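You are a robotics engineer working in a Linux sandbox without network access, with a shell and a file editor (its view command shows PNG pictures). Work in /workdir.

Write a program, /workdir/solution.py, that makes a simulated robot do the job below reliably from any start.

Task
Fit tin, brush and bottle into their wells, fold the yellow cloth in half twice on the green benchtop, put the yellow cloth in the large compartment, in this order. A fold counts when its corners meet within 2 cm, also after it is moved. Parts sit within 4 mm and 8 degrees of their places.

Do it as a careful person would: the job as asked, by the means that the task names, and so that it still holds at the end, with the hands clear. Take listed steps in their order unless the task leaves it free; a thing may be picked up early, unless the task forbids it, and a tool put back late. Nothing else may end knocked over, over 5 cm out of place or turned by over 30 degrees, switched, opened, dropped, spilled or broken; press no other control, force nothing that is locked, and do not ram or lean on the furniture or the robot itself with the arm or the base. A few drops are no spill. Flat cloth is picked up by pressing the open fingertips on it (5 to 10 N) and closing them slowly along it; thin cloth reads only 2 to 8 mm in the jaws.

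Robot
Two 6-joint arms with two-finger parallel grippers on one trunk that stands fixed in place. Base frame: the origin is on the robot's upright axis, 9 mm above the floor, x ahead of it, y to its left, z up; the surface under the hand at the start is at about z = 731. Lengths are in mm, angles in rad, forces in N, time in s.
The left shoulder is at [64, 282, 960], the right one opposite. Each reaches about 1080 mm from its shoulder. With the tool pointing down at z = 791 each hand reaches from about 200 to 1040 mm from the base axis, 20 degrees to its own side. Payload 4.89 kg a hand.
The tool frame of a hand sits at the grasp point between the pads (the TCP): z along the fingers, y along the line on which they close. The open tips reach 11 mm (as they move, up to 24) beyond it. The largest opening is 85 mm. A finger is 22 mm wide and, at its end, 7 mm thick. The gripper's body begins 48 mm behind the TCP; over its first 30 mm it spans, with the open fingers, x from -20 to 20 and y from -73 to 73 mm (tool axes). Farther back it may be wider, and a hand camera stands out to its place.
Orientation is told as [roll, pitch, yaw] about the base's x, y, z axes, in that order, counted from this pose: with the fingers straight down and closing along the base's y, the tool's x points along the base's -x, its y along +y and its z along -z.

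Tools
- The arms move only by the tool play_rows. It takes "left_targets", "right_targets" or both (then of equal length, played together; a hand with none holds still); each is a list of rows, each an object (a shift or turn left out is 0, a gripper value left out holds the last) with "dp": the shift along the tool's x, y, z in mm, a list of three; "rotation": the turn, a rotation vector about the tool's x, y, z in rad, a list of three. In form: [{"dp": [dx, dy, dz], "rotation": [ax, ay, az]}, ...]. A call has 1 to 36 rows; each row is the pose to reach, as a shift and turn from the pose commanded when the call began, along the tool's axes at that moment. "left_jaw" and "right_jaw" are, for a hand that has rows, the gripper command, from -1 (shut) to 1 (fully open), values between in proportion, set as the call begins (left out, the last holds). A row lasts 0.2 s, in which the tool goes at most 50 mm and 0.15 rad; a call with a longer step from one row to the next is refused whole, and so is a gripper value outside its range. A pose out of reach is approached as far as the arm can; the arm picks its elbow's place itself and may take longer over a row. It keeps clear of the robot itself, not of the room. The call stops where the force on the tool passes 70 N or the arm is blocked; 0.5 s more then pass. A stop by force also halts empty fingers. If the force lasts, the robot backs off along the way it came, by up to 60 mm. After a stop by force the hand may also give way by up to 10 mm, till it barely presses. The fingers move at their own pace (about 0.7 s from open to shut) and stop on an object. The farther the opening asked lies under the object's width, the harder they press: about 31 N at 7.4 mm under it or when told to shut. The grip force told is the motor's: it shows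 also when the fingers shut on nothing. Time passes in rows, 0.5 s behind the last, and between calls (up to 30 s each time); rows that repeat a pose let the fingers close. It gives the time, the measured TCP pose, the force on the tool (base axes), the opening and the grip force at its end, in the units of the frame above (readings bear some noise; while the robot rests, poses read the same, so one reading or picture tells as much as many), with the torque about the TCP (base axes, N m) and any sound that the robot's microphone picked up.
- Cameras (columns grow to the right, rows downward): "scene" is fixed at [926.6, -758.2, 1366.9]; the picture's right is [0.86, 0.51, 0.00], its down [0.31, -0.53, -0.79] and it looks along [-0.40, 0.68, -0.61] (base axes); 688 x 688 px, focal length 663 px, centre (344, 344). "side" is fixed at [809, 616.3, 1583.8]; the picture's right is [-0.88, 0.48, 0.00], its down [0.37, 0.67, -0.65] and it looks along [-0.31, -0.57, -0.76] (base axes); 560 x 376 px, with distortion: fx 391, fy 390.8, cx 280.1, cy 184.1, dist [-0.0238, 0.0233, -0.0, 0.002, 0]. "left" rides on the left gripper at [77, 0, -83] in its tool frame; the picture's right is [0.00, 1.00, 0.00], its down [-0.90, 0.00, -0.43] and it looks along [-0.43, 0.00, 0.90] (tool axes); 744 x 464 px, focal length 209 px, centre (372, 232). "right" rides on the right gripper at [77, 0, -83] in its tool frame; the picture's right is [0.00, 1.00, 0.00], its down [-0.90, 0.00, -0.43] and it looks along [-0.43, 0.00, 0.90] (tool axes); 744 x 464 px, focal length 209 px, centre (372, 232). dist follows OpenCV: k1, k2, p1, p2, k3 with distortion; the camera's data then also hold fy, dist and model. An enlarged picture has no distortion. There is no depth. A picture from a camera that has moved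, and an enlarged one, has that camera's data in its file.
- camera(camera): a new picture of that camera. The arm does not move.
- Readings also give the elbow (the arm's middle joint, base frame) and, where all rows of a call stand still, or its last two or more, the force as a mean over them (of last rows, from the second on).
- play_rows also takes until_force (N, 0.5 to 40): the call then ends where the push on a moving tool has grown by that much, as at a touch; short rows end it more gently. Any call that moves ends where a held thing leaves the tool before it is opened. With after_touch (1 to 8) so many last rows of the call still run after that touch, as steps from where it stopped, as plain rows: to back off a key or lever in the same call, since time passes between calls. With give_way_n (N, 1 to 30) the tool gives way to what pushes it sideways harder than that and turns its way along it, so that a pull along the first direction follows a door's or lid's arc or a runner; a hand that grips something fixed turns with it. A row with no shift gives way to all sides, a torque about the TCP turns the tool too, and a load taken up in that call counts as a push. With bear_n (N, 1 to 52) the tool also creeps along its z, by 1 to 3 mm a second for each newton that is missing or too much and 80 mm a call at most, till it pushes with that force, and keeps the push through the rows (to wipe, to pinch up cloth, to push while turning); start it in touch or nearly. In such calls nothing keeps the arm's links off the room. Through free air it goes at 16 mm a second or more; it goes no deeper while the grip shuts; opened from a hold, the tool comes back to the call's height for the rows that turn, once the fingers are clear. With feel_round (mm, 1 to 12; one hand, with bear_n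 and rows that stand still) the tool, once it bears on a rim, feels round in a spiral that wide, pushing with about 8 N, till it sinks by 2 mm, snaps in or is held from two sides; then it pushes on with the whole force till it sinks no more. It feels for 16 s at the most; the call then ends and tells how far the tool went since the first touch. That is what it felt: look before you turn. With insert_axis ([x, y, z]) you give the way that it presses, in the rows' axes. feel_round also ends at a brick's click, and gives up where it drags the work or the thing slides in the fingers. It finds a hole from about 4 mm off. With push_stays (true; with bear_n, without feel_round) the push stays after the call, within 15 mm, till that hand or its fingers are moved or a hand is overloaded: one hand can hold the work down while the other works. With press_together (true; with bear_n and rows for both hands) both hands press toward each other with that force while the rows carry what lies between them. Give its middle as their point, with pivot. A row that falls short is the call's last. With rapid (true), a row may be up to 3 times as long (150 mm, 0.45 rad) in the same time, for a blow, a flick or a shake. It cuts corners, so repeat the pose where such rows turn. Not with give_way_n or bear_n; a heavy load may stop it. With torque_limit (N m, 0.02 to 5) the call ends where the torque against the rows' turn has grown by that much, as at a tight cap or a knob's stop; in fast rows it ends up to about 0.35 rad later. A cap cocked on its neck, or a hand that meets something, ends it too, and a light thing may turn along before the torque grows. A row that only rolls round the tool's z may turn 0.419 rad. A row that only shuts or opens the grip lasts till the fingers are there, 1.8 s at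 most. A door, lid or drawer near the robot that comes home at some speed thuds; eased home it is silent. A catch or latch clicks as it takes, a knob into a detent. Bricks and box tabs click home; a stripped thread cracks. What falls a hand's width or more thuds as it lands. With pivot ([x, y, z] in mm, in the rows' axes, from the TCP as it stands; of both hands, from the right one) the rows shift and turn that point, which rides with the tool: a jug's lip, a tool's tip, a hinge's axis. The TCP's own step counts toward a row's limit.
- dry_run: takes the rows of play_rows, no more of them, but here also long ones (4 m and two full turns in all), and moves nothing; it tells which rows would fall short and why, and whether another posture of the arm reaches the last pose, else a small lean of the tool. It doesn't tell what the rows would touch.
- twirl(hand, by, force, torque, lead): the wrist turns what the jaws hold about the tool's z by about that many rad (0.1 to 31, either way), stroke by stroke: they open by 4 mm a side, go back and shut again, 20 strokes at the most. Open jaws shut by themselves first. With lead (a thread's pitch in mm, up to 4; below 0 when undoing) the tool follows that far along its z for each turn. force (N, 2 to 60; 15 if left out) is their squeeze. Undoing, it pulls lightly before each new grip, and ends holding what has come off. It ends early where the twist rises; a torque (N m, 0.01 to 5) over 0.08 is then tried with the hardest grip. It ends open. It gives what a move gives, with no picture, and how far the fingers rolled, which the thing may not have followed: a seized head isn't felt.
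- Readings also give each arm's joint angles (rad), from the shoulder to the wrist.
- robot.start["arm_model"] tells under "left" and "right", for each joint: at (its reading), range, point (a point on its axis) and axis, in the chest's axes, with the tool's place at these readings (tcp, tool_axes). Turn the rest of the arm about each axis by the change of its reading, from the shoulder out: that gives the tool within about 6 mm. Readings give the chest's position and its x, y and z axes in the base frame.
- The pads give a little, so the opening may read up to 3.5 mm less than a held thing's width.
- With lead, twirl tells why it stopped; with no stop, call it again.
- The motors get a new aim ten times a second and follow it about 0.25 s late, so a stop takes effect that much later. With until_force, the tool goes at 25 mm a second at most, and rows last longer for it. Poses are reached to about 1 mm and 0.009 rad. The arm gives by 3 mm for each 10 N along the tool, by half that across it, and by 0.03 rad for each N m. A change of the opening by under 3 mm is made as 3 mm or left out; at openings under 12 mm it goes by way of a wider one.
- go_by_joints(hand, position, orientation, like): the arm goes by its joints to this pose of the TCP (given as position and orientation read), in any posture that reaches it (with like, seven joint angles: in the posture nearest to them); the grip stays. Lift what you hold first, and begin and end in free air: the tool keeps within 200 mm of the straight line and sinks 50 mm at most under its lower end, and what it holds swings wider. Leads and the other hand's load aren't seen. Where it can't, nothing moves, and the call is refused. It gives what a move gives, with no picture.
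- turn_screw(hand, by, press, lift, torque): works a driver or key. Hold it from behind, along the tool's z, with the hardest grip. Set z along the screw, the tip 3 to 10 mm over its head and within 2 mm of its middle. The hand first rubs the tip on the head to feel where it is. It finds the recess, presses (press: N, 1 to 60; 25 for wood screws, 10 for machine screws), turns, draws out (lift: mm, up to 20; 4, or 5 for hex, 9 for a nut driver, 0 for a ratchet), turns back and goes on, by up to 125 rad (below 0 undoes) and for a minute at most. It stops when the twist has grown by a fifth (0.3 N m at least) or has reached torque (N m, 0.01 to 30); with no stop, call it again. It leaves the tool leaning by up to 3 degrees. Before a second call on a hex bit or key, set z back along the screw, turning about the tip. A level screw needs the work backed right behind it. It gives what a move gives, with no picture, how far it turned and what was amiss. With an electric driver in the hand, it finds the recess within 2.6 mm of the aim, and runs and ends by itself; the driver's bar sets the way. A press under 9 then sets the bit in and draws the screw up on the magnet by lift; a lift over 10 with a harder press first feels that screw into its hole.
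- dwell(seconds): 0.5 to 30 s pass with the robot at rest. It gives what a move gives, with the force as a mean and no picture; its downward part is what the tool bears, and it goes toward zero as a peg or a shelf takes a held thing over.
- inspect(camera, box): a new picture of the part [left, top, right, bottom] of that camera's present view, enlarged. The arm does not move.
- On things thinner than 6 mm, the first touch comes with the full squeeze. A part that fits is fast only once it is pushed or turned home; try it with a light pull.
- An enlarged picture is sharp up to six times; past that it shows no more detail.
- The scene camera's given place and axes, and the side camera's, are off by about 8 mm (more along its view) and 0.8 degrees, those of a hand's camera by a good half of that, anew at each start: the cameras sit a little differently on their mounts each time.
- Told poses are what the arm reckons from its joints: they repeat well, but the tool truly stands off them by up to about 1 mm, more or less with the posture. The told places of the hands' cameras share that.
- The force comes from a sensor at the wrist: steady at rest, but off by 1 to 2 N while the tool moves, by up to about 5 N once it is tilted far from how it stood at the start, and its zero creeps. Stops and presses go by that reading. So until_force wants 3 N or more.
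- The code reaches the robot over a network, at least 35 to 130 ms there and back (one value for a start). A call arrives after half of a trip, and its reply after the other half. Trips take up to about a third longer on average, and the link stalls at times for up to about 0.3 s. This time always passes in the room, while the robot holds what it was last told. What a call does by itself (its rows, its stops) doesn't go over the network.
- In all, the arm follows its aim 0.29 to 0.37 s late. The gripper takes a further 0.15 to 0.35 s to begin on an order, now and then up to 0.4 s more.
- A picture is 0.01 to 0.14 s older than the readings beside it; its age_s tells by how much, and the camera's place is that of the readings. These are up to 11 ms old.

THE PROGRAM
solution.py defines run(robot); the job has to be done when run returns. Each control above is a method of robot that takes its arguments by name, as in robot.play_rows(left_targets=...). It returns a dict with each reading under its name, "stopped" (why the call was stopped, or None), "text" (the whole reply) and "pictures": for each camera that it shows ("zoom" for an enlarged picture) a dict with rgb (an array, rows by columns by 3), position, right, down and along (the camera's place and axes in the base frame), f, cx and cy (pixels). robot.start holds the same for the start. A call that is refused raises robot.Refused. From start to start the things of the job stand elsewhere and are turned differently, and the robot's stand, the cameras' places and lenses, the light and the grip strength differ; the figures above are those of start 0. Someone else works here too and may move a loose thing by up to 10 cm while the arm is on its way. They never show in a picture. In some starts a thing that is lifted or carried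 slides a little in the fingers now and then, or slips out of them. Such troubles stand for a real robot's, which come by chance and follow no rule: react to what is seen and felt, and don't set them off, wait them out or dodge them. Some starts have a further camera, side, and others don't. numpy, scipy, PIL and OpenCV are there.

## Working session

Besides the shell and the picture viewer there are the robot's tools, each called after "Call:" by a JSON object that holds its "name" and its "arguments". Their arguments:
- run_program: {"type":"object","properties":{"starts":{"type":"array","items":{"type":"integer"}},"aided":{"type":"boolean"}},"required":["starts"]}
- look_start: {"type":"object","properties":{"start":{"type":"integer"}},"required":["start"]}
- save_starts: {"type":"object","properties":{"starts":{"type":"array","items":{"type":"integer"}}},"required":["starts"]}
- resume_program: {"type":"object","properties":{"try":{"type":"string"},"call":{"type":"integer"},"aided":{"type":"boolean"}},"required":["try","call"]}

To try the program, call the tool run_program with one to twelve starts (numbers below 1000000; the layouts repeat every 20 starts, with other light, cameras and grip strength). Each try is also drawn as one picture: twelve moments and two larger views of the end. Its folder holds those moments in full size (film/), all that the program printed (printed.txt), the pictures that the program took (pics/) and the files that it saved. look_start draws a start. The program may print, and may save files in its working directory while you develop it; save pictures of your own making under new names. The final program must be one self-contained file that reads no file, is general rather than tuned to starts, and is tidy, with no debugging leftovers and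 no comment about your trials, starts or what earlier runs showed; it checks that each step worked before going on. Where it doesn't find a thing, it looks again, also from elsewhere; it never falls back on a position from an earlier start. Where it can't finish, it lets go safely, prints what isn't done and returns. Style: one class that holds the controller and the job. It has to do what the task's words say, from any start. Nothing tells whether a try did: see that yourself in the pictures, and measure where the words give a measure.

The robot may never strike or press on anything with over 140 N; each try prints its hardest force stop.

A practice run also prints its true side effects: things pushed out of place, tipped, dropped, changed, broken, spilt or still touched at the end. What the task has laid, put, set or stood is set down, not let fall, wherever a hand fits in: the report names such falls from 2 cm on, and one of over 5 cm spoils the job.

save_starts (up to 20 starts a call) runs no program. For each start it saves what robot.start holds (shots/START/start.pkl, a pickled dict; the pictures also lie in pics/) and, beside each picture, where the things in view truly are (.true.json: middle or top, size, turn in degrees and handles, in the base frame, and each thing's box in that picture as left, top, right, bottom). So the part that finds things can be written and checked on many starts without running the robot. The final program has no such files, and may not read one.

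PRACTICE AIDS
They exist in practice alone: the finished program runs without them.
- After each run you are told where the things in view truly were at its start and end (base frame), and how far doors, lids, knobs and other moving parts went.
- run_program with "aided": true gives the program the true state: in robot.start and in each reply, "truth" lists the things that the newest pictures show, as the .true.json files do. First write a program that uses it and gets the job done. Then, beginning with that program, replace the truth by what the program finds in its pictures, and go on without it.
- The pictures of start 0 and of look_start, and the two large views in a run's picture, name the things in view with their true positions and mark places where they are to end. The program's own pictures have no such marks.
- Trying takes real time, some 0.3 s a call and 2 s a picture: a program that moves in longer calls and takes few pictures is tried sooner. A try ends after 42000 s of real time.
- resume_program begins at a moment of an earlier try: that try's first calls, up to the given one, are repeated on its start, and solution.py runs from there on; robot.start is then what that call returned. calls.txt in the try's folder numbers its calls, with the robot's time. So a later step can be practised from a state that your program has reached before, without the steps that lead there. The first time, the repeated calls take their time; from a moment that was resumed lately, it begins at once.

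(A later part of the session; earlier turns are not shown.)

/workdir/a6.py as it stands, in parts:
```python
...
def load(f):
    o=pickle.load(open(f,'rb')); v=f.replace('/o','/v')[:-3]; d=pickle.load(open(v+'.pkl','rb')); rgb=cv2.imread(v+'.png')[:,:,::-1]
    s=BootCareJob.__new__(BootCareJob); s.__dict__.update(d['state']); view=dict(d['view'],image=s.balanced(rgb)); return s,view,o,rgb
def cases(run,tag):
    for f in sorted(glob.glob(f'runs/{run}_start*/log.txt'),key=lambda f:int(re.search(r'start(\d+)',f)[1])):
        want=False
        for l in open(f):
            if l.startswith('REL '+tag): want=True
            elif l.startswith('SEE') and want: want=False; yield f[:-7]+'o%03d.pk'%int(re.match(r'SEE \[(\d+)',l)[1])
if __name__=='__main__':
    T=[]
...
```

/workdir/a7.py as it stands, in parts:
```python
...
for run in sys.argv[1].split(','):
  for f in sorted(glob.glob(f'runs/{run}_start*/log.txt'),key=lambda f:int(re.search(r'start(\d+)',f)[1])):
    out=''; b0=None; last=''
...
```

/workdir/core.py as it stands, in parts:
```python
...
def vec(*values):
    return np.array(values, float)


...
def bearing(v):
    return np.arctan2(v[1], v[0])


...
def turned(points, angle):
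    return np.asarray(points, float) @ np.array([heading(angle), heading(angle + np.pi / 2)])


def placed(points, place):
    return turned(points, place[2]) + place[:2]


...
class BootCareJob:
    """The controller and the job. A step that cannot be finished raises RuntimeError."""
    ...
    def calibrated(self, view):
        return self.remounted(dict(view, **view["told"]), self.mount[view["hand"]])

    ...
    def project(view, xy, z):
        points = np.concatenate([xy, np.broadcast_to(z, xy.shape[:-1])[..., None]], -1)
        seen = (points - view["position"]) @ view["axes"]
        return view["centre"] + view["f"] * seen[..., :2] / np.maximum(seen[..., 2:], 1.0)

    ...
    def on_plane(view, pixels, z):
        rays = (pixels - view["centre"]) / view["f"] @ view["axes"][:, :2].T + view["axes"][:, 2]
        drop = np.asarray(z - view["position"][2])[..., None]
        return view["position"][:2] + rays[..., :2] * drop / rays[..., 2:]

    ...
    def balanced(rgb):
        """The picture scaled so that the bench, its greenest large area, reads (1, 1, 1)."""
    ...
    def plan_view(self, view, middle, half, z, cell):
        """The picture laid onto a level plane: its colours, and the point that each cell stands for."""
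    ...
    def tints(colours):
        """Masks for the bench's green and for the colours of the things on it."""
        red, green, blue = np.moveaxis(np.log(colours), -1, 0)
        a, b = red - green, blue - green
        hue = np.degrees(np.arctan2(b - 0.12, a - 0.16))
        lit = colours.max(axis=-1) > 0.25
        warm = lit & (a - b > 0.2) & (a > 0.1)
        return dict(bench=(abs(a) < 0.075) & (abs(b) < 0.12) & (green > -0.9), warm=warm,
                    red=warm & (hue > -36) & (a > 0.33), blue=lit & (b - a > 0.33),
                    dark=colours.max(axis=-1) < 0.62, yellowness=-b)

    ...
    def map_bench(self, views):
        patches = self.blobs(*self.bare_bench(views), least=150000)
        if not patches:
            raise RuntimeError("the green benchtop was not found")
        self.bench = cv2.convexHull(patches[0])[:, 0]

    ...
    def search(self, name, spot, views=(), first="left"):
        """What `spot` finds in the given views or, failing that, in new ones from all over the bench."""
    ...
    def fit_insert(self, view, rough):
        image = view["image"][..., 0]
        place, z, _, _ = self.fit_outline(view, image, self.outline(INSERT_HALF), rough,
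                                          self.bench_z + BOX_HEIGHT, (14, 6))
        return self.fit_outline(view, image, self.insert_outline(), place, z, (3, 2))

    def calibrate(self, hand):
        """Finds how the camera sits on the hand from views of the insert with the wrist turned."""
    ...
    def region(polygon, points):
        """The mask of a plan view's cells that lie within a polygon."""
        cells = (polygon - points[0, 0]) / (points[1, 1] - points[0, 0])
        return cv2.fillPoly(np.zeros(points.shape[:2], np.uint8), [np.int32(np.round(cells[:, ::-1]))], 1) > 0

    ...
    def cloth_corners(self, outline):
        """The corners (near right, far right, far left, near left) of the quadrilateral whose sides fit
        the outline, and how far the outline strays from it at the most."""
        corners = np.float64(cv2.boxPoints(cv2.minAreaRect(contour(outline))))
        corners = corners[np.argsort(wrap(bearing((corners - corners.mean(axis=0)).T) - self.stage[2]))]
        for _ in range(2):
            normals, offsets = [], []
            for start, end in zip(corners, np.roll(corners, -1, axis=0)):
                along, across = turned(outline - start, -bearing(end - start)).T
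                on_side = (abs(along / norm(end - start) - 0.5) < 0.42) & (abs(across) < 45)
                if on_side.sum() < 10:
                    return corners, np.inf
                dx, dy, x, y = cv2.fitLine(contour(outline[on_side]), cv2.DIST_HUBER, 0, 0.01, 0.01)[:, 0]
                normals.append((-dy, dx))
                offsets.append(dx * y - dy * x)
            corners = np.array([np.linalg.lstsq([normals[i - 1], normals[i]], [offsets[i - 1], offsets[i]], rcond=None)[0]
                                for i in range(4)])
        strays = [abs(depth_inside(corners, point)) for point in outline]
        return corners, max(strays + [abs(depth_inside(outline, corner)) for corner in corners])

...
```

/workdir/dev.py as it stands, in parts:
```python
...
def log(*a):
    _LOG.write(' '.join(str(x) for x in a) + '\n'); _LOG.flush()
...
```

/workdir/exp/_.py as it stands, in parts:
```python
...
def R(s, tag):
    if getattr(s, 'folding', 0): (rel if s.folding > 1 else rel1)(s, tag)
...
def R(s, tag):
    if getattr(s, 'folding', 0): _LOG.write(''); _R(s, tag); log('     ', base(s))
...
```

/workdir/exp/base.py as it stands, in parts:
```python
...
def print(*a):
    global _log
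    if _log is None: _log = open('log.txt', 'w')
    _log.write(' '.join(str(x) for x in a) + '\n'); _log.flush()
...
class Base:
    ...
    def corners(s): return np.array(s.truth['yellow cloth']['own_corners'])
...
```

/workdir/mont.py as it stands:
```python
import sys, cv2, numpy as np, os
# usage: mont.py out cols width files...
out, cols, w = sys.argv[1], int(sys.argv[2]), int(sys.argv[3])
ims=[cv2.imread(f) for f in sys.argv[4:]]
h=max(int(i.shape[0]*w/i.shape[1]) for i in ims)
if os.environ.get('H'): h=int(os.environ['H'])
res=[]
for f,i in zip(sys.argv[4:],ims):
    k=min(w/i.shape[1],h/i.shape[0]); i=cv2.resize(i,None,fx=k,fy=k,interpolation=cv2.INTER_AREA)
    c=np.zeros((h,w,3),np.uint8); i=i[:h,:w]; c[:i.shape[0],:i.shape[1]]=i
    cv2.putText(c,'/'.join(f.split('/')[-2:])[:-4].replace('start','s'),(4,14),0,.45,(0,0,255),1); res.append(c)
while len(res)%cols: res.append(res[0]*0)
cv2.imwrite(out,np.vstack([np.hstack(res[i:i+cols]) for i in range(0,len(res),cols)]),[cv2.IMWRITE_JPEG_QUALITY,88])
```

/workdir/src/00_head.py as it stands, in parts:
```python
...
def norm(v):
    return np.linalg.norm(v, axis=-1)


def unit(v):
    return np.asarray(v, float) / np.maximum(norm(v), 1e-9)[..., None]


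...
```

View /workdir/view/m.jpg

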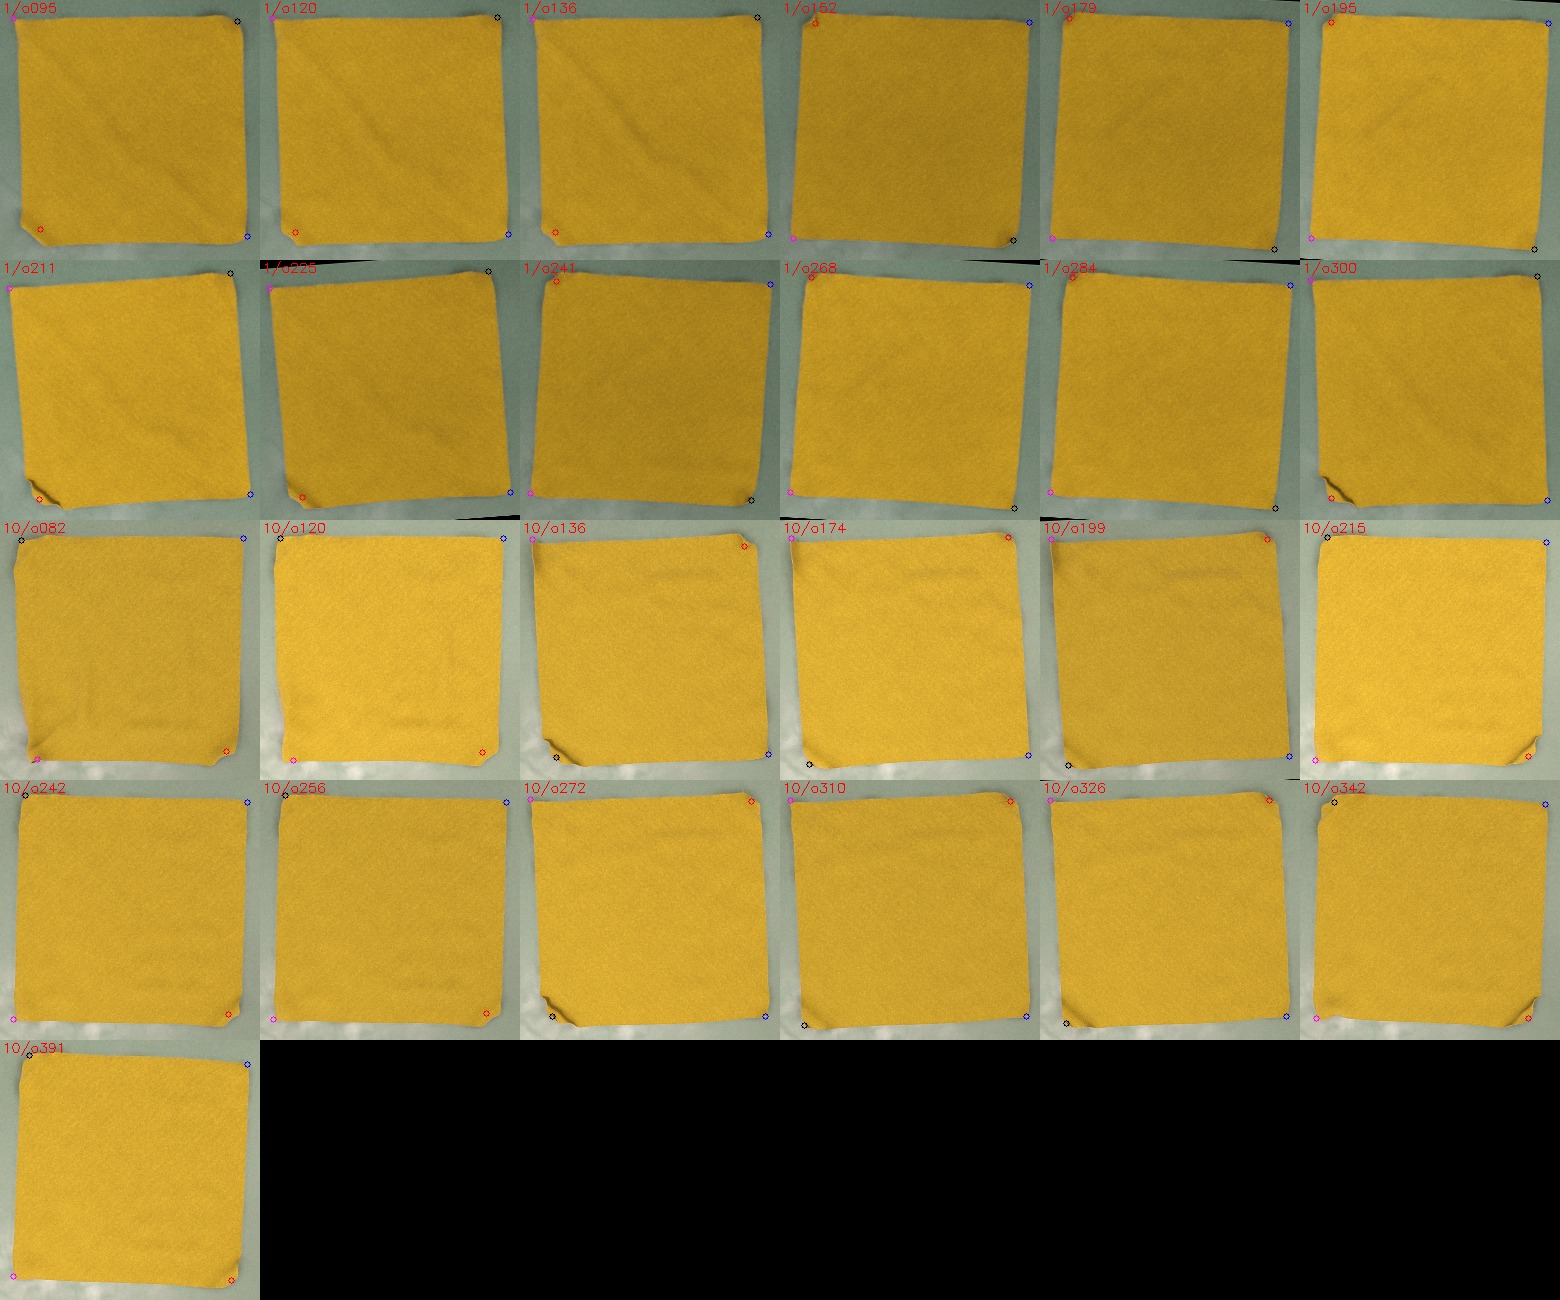

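```bash
cd /workdir && for s in 5 6 7 11; do echo s$s; awk '/MARK boxed/{n=7} n>0{print; n--}' runs/053_start$s/log.txt | cut -c1-150 | sed 's/; the commanded.*//' | head -14; done; grep "STOP" runs/053_start7/log.txt | grep -v "held thing" | cut -c1-200; R=runs/053_start8; H=250 python3 mont.py view/m.jpg 4 390 $R/v009.png $R/v011.png $R/v013.png $R/v015.png $R/v017.png $R/v018.png $R/v020.png $R/v022.png
```

```text
s5
MARK boxed0 call 243
  pinch  [0.0]
SEE [253 541s] (-263 -268 5) (-246 -288 4) (-257 -266 13) (-260 -255 4) open 0.26 quad [149. 156. 170. 163.] stray 51  
  pinch l0:5 r1:157 [2.4, 0.0]
SEE [265 572s] (-266 -269 4) (-250 -290 4) (-263 -264 19) (-259 -268 4) open 0.27 quad [131. 160. 179. 163.] stray 12 [ 3. -1. 10.  3.] 
  pinch l0:10 r1:198 [2.4, 20.9]
   TEXT 273 ['left hand (row 8: joint 6 at its end (1 is at the shoulder); short by 7.0 mm and 0.01']
s6
MARK boxed0 call 239
  pinch  [0.0]
SEE [249 556s] (-277 -253 7) (-274 -259 8) (-263 -257 8) (-130 -422 11) open 0.27 quad [184. 152. 163. 166.] stray 7 [5. 1. 7. 6.] 
  pinch l0:2 r3:5 [0.0, 0.0]
SEE [261 589s] (-294 -230 7) (-292 -237 8) (-281 -236 8) (-146 -405 10) open 0.28 quad [186. 151. 162. 168.] stray 6 [4. 1. 6. 6.] 
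  pinch l2:142 r3:135 [0.0, 0.0]
SEE [273 618s] (-272 -206 7) (-271 -212 8) (-259 -211 8) (-134 -387 10) open 0.28 quad [178. 154. 163. 166.] stray 7 [6. 1. 6. 3.] 
s7
MARK boxed0 call 191
  pinch  [0.0]
SEE [205 498s] (-277 -263 4) (-277 -284 11) (-274 -265 10) (-273 -253 4) open 0.25 quad [151. 162. 162. 156.] stray 10 [ 2.  3.  3. 10.] 
  pinch l3:146 r1:112 [2.3, 0.0]
SEE [220 535s] (-261 -249 4) (-261 -269 9) (-259 -247 10) (-256 -237 4) open 0.24 quad [153. 165. 157. 157.] stray 12 [ 2.  6.  3. 12.] 
  pinch l3:5 r1:200 [0.0, 3.2]
SEE [235 574s] (-249 -266 4) (-249 -286 8) (-249 -265 9) (-244 -255 4) open 0.25 quad [155. 166. 159. 159.] stray 15 [ 2. 15.  3. 11.] 
MARK boxed1 call 480
  pinch  [2.3]
  trail
SEE [491 1214s] (35 105 0) (-9 244 8) (-67 0 25) (54 -120 12) open 0.33 quad [199. 175. 331.  90.] stray 53  
  pinch l1:53 r3:80 [3.2, 4.0]
  lay_out True 329.0
SEE [509 1266s] (52 104 0) (-105 199 24) (0 -32 0) (-85 -128 0) open 0.51 quad [356. 106. 251. 243.] stray 19 [19. -2. 10. 12.] 
s11
MARK boxed0 call 398
  pinch  [0.0]
SEE [408 922s] (-277 -293 6) (-276 -267 17) (-268 -272 20) (-279 -292 4) open 0.27 quad [169. 161. 167. 156.] stray 8 [3. 1. 8. 8.] 
  pinch l1:8 r0:209 [3.6, 0.0]
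SEE [420 957s] (-286 -286 7) (-274 -271 21) (-274 -266 24) (-288 -284 5) open 0.27 quad [166. 161. 169. 156.] stray 20 [ 2.  2.  9. 20.] 
  pinch l2:135 r0:145 [3.2, 0.0]
SEE [432 986s] (-280 -280 7) (-272 -264 18) (-269 -252 19) (-282 -280 5) open 0.27 quad [167. 162. 166. 155.] stray 17 [ 2.  2.  5. 17.] 
   STOP 241 stopped in row 1 (right hand): the force on the tool passed its limit at 70 N (the readings are from after the stop); the commanded pose is now the measured one
   STOP 471 stopped in row 17 (right hand): the force on the tool passed its limit at 70 N (the readings are from after the stop); the commanded pose is now the measured one
```

View /workdir/view/m.jpg

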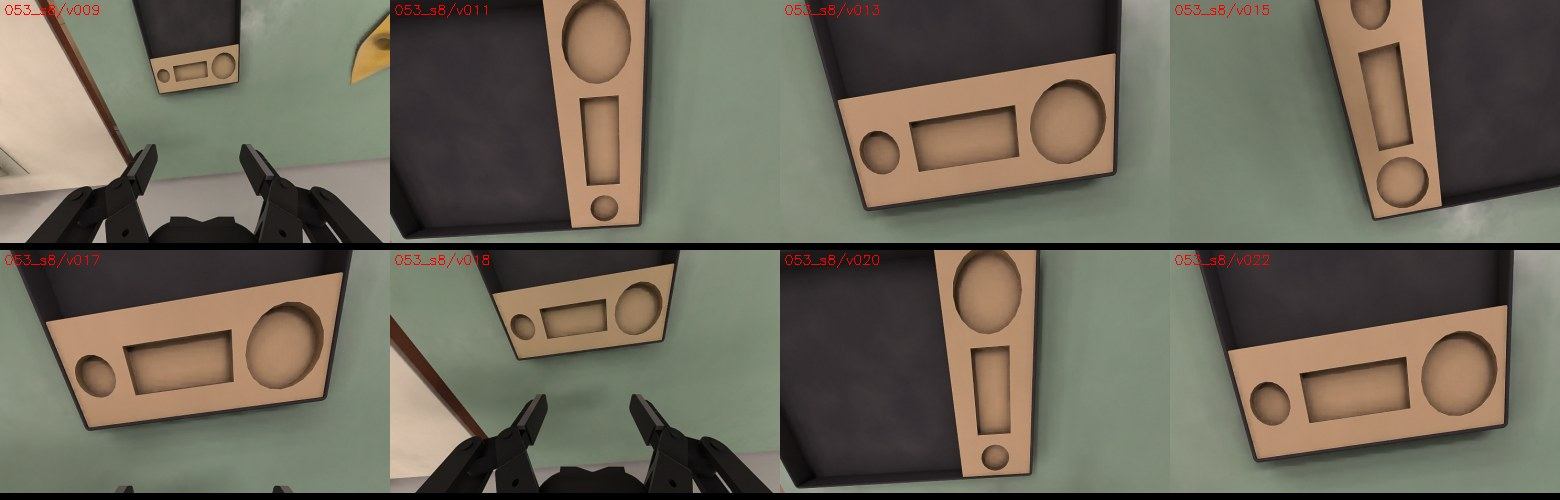

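```bash
cd /workdir && cat > a9.py <<'E'
import sys,pickle,cv2,numpy as np
from core import *
import core
np.set_printoptions(precision=2,suppress=True,linewidth=200)
def loadv(v):
    d=pickle.load(open(v+'.pkl','rb')); rgb=cv2.imread(v+'.png')[:,:,::-1]
    s=BootCareJob.__new__(BootCareJob); s.__dict__.update(d['state']); return s,dict(d['view'],image=s.balanced(rgb)),d
if __name__=='__main__':
  for st in range(12):
    L=[loadv(f'runs/053_start{st}/v{n:03d}') for n in (11,13,15,17)]; s=L[0][0]; it=iter(L)
    s.arm_bearing=lambda *a:0; s.travel=lambda *a,**k:0; s.vantage=lambda *a,**k:0; s.look_at_insert=lambda h:next(it)[1]; s.search=lambda *a:s.box; s.look=lambda h:0
    old=np.median; rec=[]
    def med(x,axis=None):
        r=old(x,axis=axis); rec.append(r); return r
    core.np.median=med; ok=s.calibrate('right'); core.np.median=old
    t=L[0][2]['truth']; print(st,ok,rec[-1],'bench err %.1f'%(s.bench_z-t['green benchtop']['top'][2]),s.mount['right'][:3],s.mount['right'][3:]*1000,[ (round(f[1]-s.bench_z,1),round(f[3],2)) for f in (s.fit_insert(s.calibrated(l[1]),s.box) for l in L)].__repr__().replace('np.float64',''))
E
python3 a9.py
```

```text
0 True [0.12 0.08 0.13 0.15] bench err 0.1 [ 5.71 -2.21 -5.05] [4.18 7.49 3.68] [((28.3), (0.93)), ((27.8), (1.0)), ((28.0), (0.99)), ((28.0), (1.0))]
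1 True [0.15 0.09 0.15 0.07] bench err 0.0 [-1.64 -1.41 -2.17] [3.2  0.28 0.47] [((28.0), (0.94)), ((28.2), (1.0)), ((28.1), (0.93)), ((27.9), (1.0))]
2 True [0.11 0.1  0.1  0.09] bench err 0.4 [-3.78 -2.82 -8.02] [-5.43  6.7   3.05] [((27.7), (0.97)), ((28.3), (1.0)), ((27.9), (0.95)), ((28.1), (1.0))]
3 True [0.17 0.09 0.18 0.09] bench err -0.5 [-2.22 -5.64  6.34] [-1.77 -0.72  0.32] [((28.1), (0.93)), ((28.2), (1.0)), ((28.2), (0.88)), ((27.9), (1.0))]
4 True [0.29 0.74 0.13 0.14] bench err 0.3 [ 0.06 -1.51 -0.72] [ -6.87 -11.48  -3.53] [((28.8), (0.9)), ((17.4), (0.43)), ((28.5), (1.0)), ((28.7), (0.92))]
5 True [0.11 0.09 0.15 0.07] bench err 0.2 [-3.88  5.81 11.74] [-4.32 -2.09 -3.69] [((28.3), (0.91)), ((28.2), (1.0)), ((28.3), (0.85)), ((27.9), (1.0))]
6 True [0.46 0.08 0.12 0.11] bench err -0.3 [-1.43  2.06 -3.15] [ 2.05 -1.78 -5.44] [((13.9), (0.45)), ((28.1), (1.0)), ((28.3), (0.91)), ((28.2), (1.0))]
7 True [0.13 0.1  0.15 0.11] bench err 0.4 [0.29 1.59 0.11] [-2.38  6.46  6.13] [((28.4), (0.91)), ((28.3), (1.0)), ((27.9), (0.92)), ((27.9), (1.0))]
8 False [2.13 0.08 0.15 0.12] bench err -0.9 [0. 0. 0.] [0. 0. 0.] [((34.1), (0.94)), ((34.1), (1.0)), ((34.2), (0.89)), ((34.2), (1.0))]
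9 True [0.1  0.1  0.11 0.08] bench err -0.6 [-0.99 -2.98 -7.78] [-3.18  2.55  1.33] [((27.9), (0.95)), ((28.3), (1.0)), ((28.2), (0.96)), ((27.9), (1.0))]
10 False [2.03 0.12 0.22 0.15] bench err 0.5 [0. 0. 0.] [0. 0. 0.] [((29.2), (0.93)), ((29.2), (1.0)), ((29.2), (0.91)), ((28.8), (1.0))]
11 True [0.1  0.07 0.13 0.08] bench err 0.1 [ 1.28  0.33 -0.26] [-11.95  -2.96  -1.97] [((28.1), (0.94)), ((27.9), (1.0)), ((28.3), (0.9)), ((27.9), (1.0))]
```

```bash
cd /workdir && cat > b1.py <<'E'
import sys,glob,pickle,re,cv2,numpy as np
from core import *
from a9 import loadv
def stacks(runs):
    for run in runs.split(','):
        for f in sorted(glob.glob(f'runs/{run}_start*/k*.pk'),key=lambda f:(int(re.search(r'start(\d+)',f)[1]),int(f.split('/k')[1][:-3]))):
            k=pickle.load(open(f,'rb')); v=f.replace('/k','/v')[:-3]; s,view,d=loadv(v); yield f[5:8]+'_'+f.split('start')[1][:-3],s,view,k,cv2.imread(v+'.png')
def sheet(T,K=6):
    while len(T)%K: T.append(T[0]*0)
    cv2.imwrite('view/m.jpg',np.vstack([np.hstack(T[i:i+K]) for i in range(0,len(T),K)]),[1,92])
if __name__=='__main__':
    T=[]
    for name,s,view,k,bgr in stacks(sys.argv[1]):
        c=k['corners']; N=260; cell=0.4; a=bearing(c[1]-c[3])+np.pi/4
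        g=(np.dstack(np.meshgrid(np.arange(N),np.arange(N),indexing='ij'))*cell); place=vec(*c[3],a); org=vec(82,22)
        px=np.float32(s.project(view,placed(org-g,place),s.bench_z+8)); im=cv2.remap(bgr,px[...,0],px[...,1],cv2.INTER_CUBIC)
        for i,p in enumerate(k['own']):
            q=s.on_plane(view,s.project(view,p[None,:2],p[2]),s.bench_z+8)[0]; ij=(org-turned(q-c[3],-a))/cell; cv2.circle(im,(int(ij[1]),int(ij[0])),3,((0,0,0),(255,0,0),(255,0,255),(0,0,255))[i],1)
        cv2.putText(im,name,(2,12),0,0.45,(0,0,255),1); T.append(im)
    sheet(T)
E
python3 b1.py 053
```

```text
(no output)
```

View /workdir/view/m.jpg

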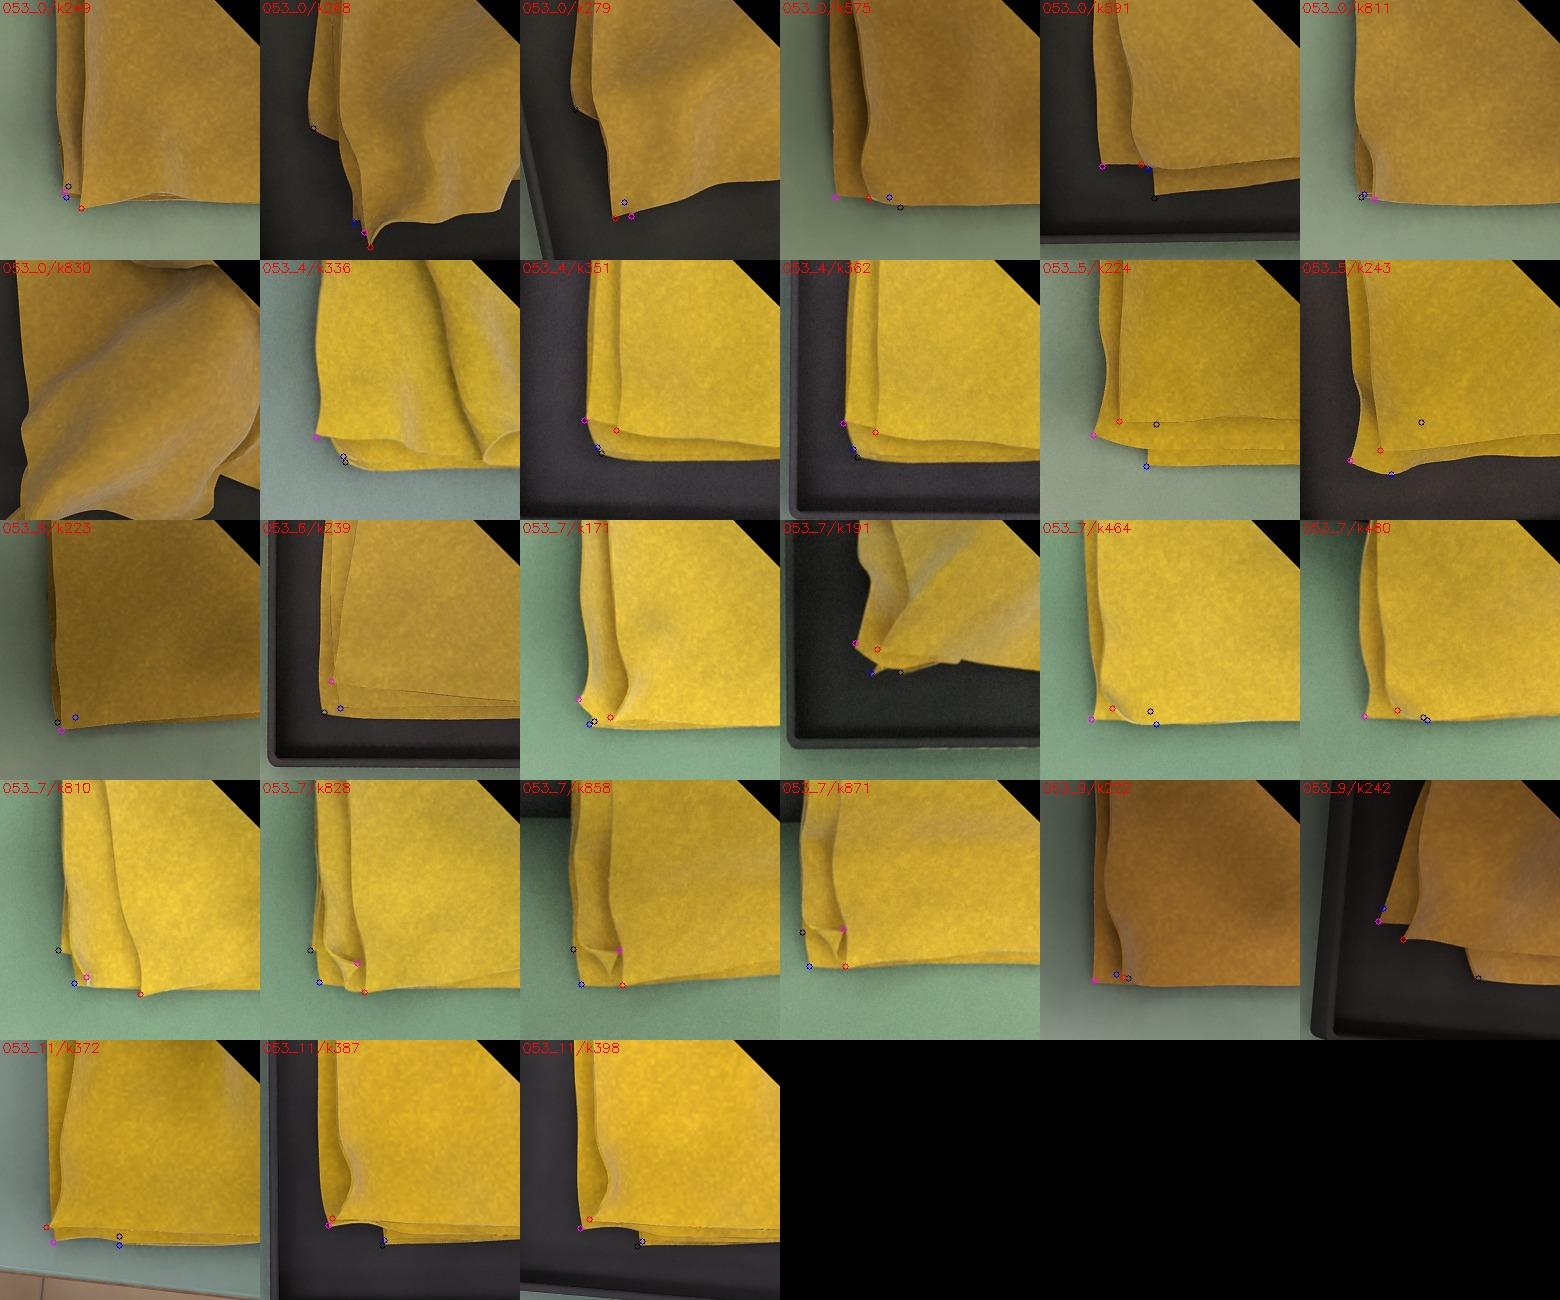

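```bash
cd /workdir && cat > b2.py <<'E'
from b1 import *
import a6,time
def hems(s,view,corners,outline):
    cell=0.5
    colours,points=s.plan_view(view,corners.mean(0),np.ptp(corners,axis=0)/2+10,s.bench_z+8,cell)
    shade=np.log(colours[...,0]+colours[...,1])
    t=s.tints(colours); cloth=ndimage.binary_fill_holes(t['warm']&(t['yellowness']>0.3))&s.region(corners+5*unit(corners-corners.mean(0)),points)
    inside=ndimage.distance_transform_edt(cloth)*cell
    w=np.float32(inside>2); fine=w*(shade-cv2.GaussianBlur(shade*w,(0,0),3)/(cv2.GaussianBlur(w,(0,0),3)+1e-6))
    offsets=np.dstack(np.mgrid[-20:21,-20:21])*cell; R=[]
    for angle in np.arange(0,np.pi,np.pi/18):
        across,along=np.moveaxis(turned(offsets,angle),-1,0); bell=np.exp(-(across/0.8)**2/2-(along/4.0)**2/2)
        r=np.hypot(*(cv2.filter2D(fine,-1,np.float32(bell*wave(1.6*across))) for wave in (np.cos,np.sin))); R.append(r/np.median(r[inside>4]))
    return np.max(R,0)*(inside>4),points,colours
def data():
    for name,s,view,k,bgr in stacks('053'): yield name,s,view,k['corners'],k['outline'],k['own']
    for f in a6.cases('043','fold2'):
        s,view,o,rgb=a6.load(f); c,_=s.cloth_corners(o['outline']); yield f.split('start')[1][:-3],s,view,c,o['outline'],o['own']
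if __name__=='__main__':
  T=[]
  for name,s,view,c,outline,own in data():
    t=time.time(); E,points,colours=hems(s,view,c,outline)
    im=np.uint8(np.clip(E/10,0,1)*255)[::-1,::-1]; im=cv2.cvtColor(cv2.resize(cv2.dilate(im,np.ones((2,2))),(195,195),interpolation=cv2.INTER_AREA),cv2.COLOR_GRAY2BGR)
    cv2.putText(im,name[-8:]+' %d'%norm(own[:,None,:2]-own[None,:,:2]).max(),(2,12),0,0.45,(0,0,255),1); T.append(im)
  print(time.time()-t); sheet(T,8)
E
python3 b2.py
```

```text
0.3906097412109375
```

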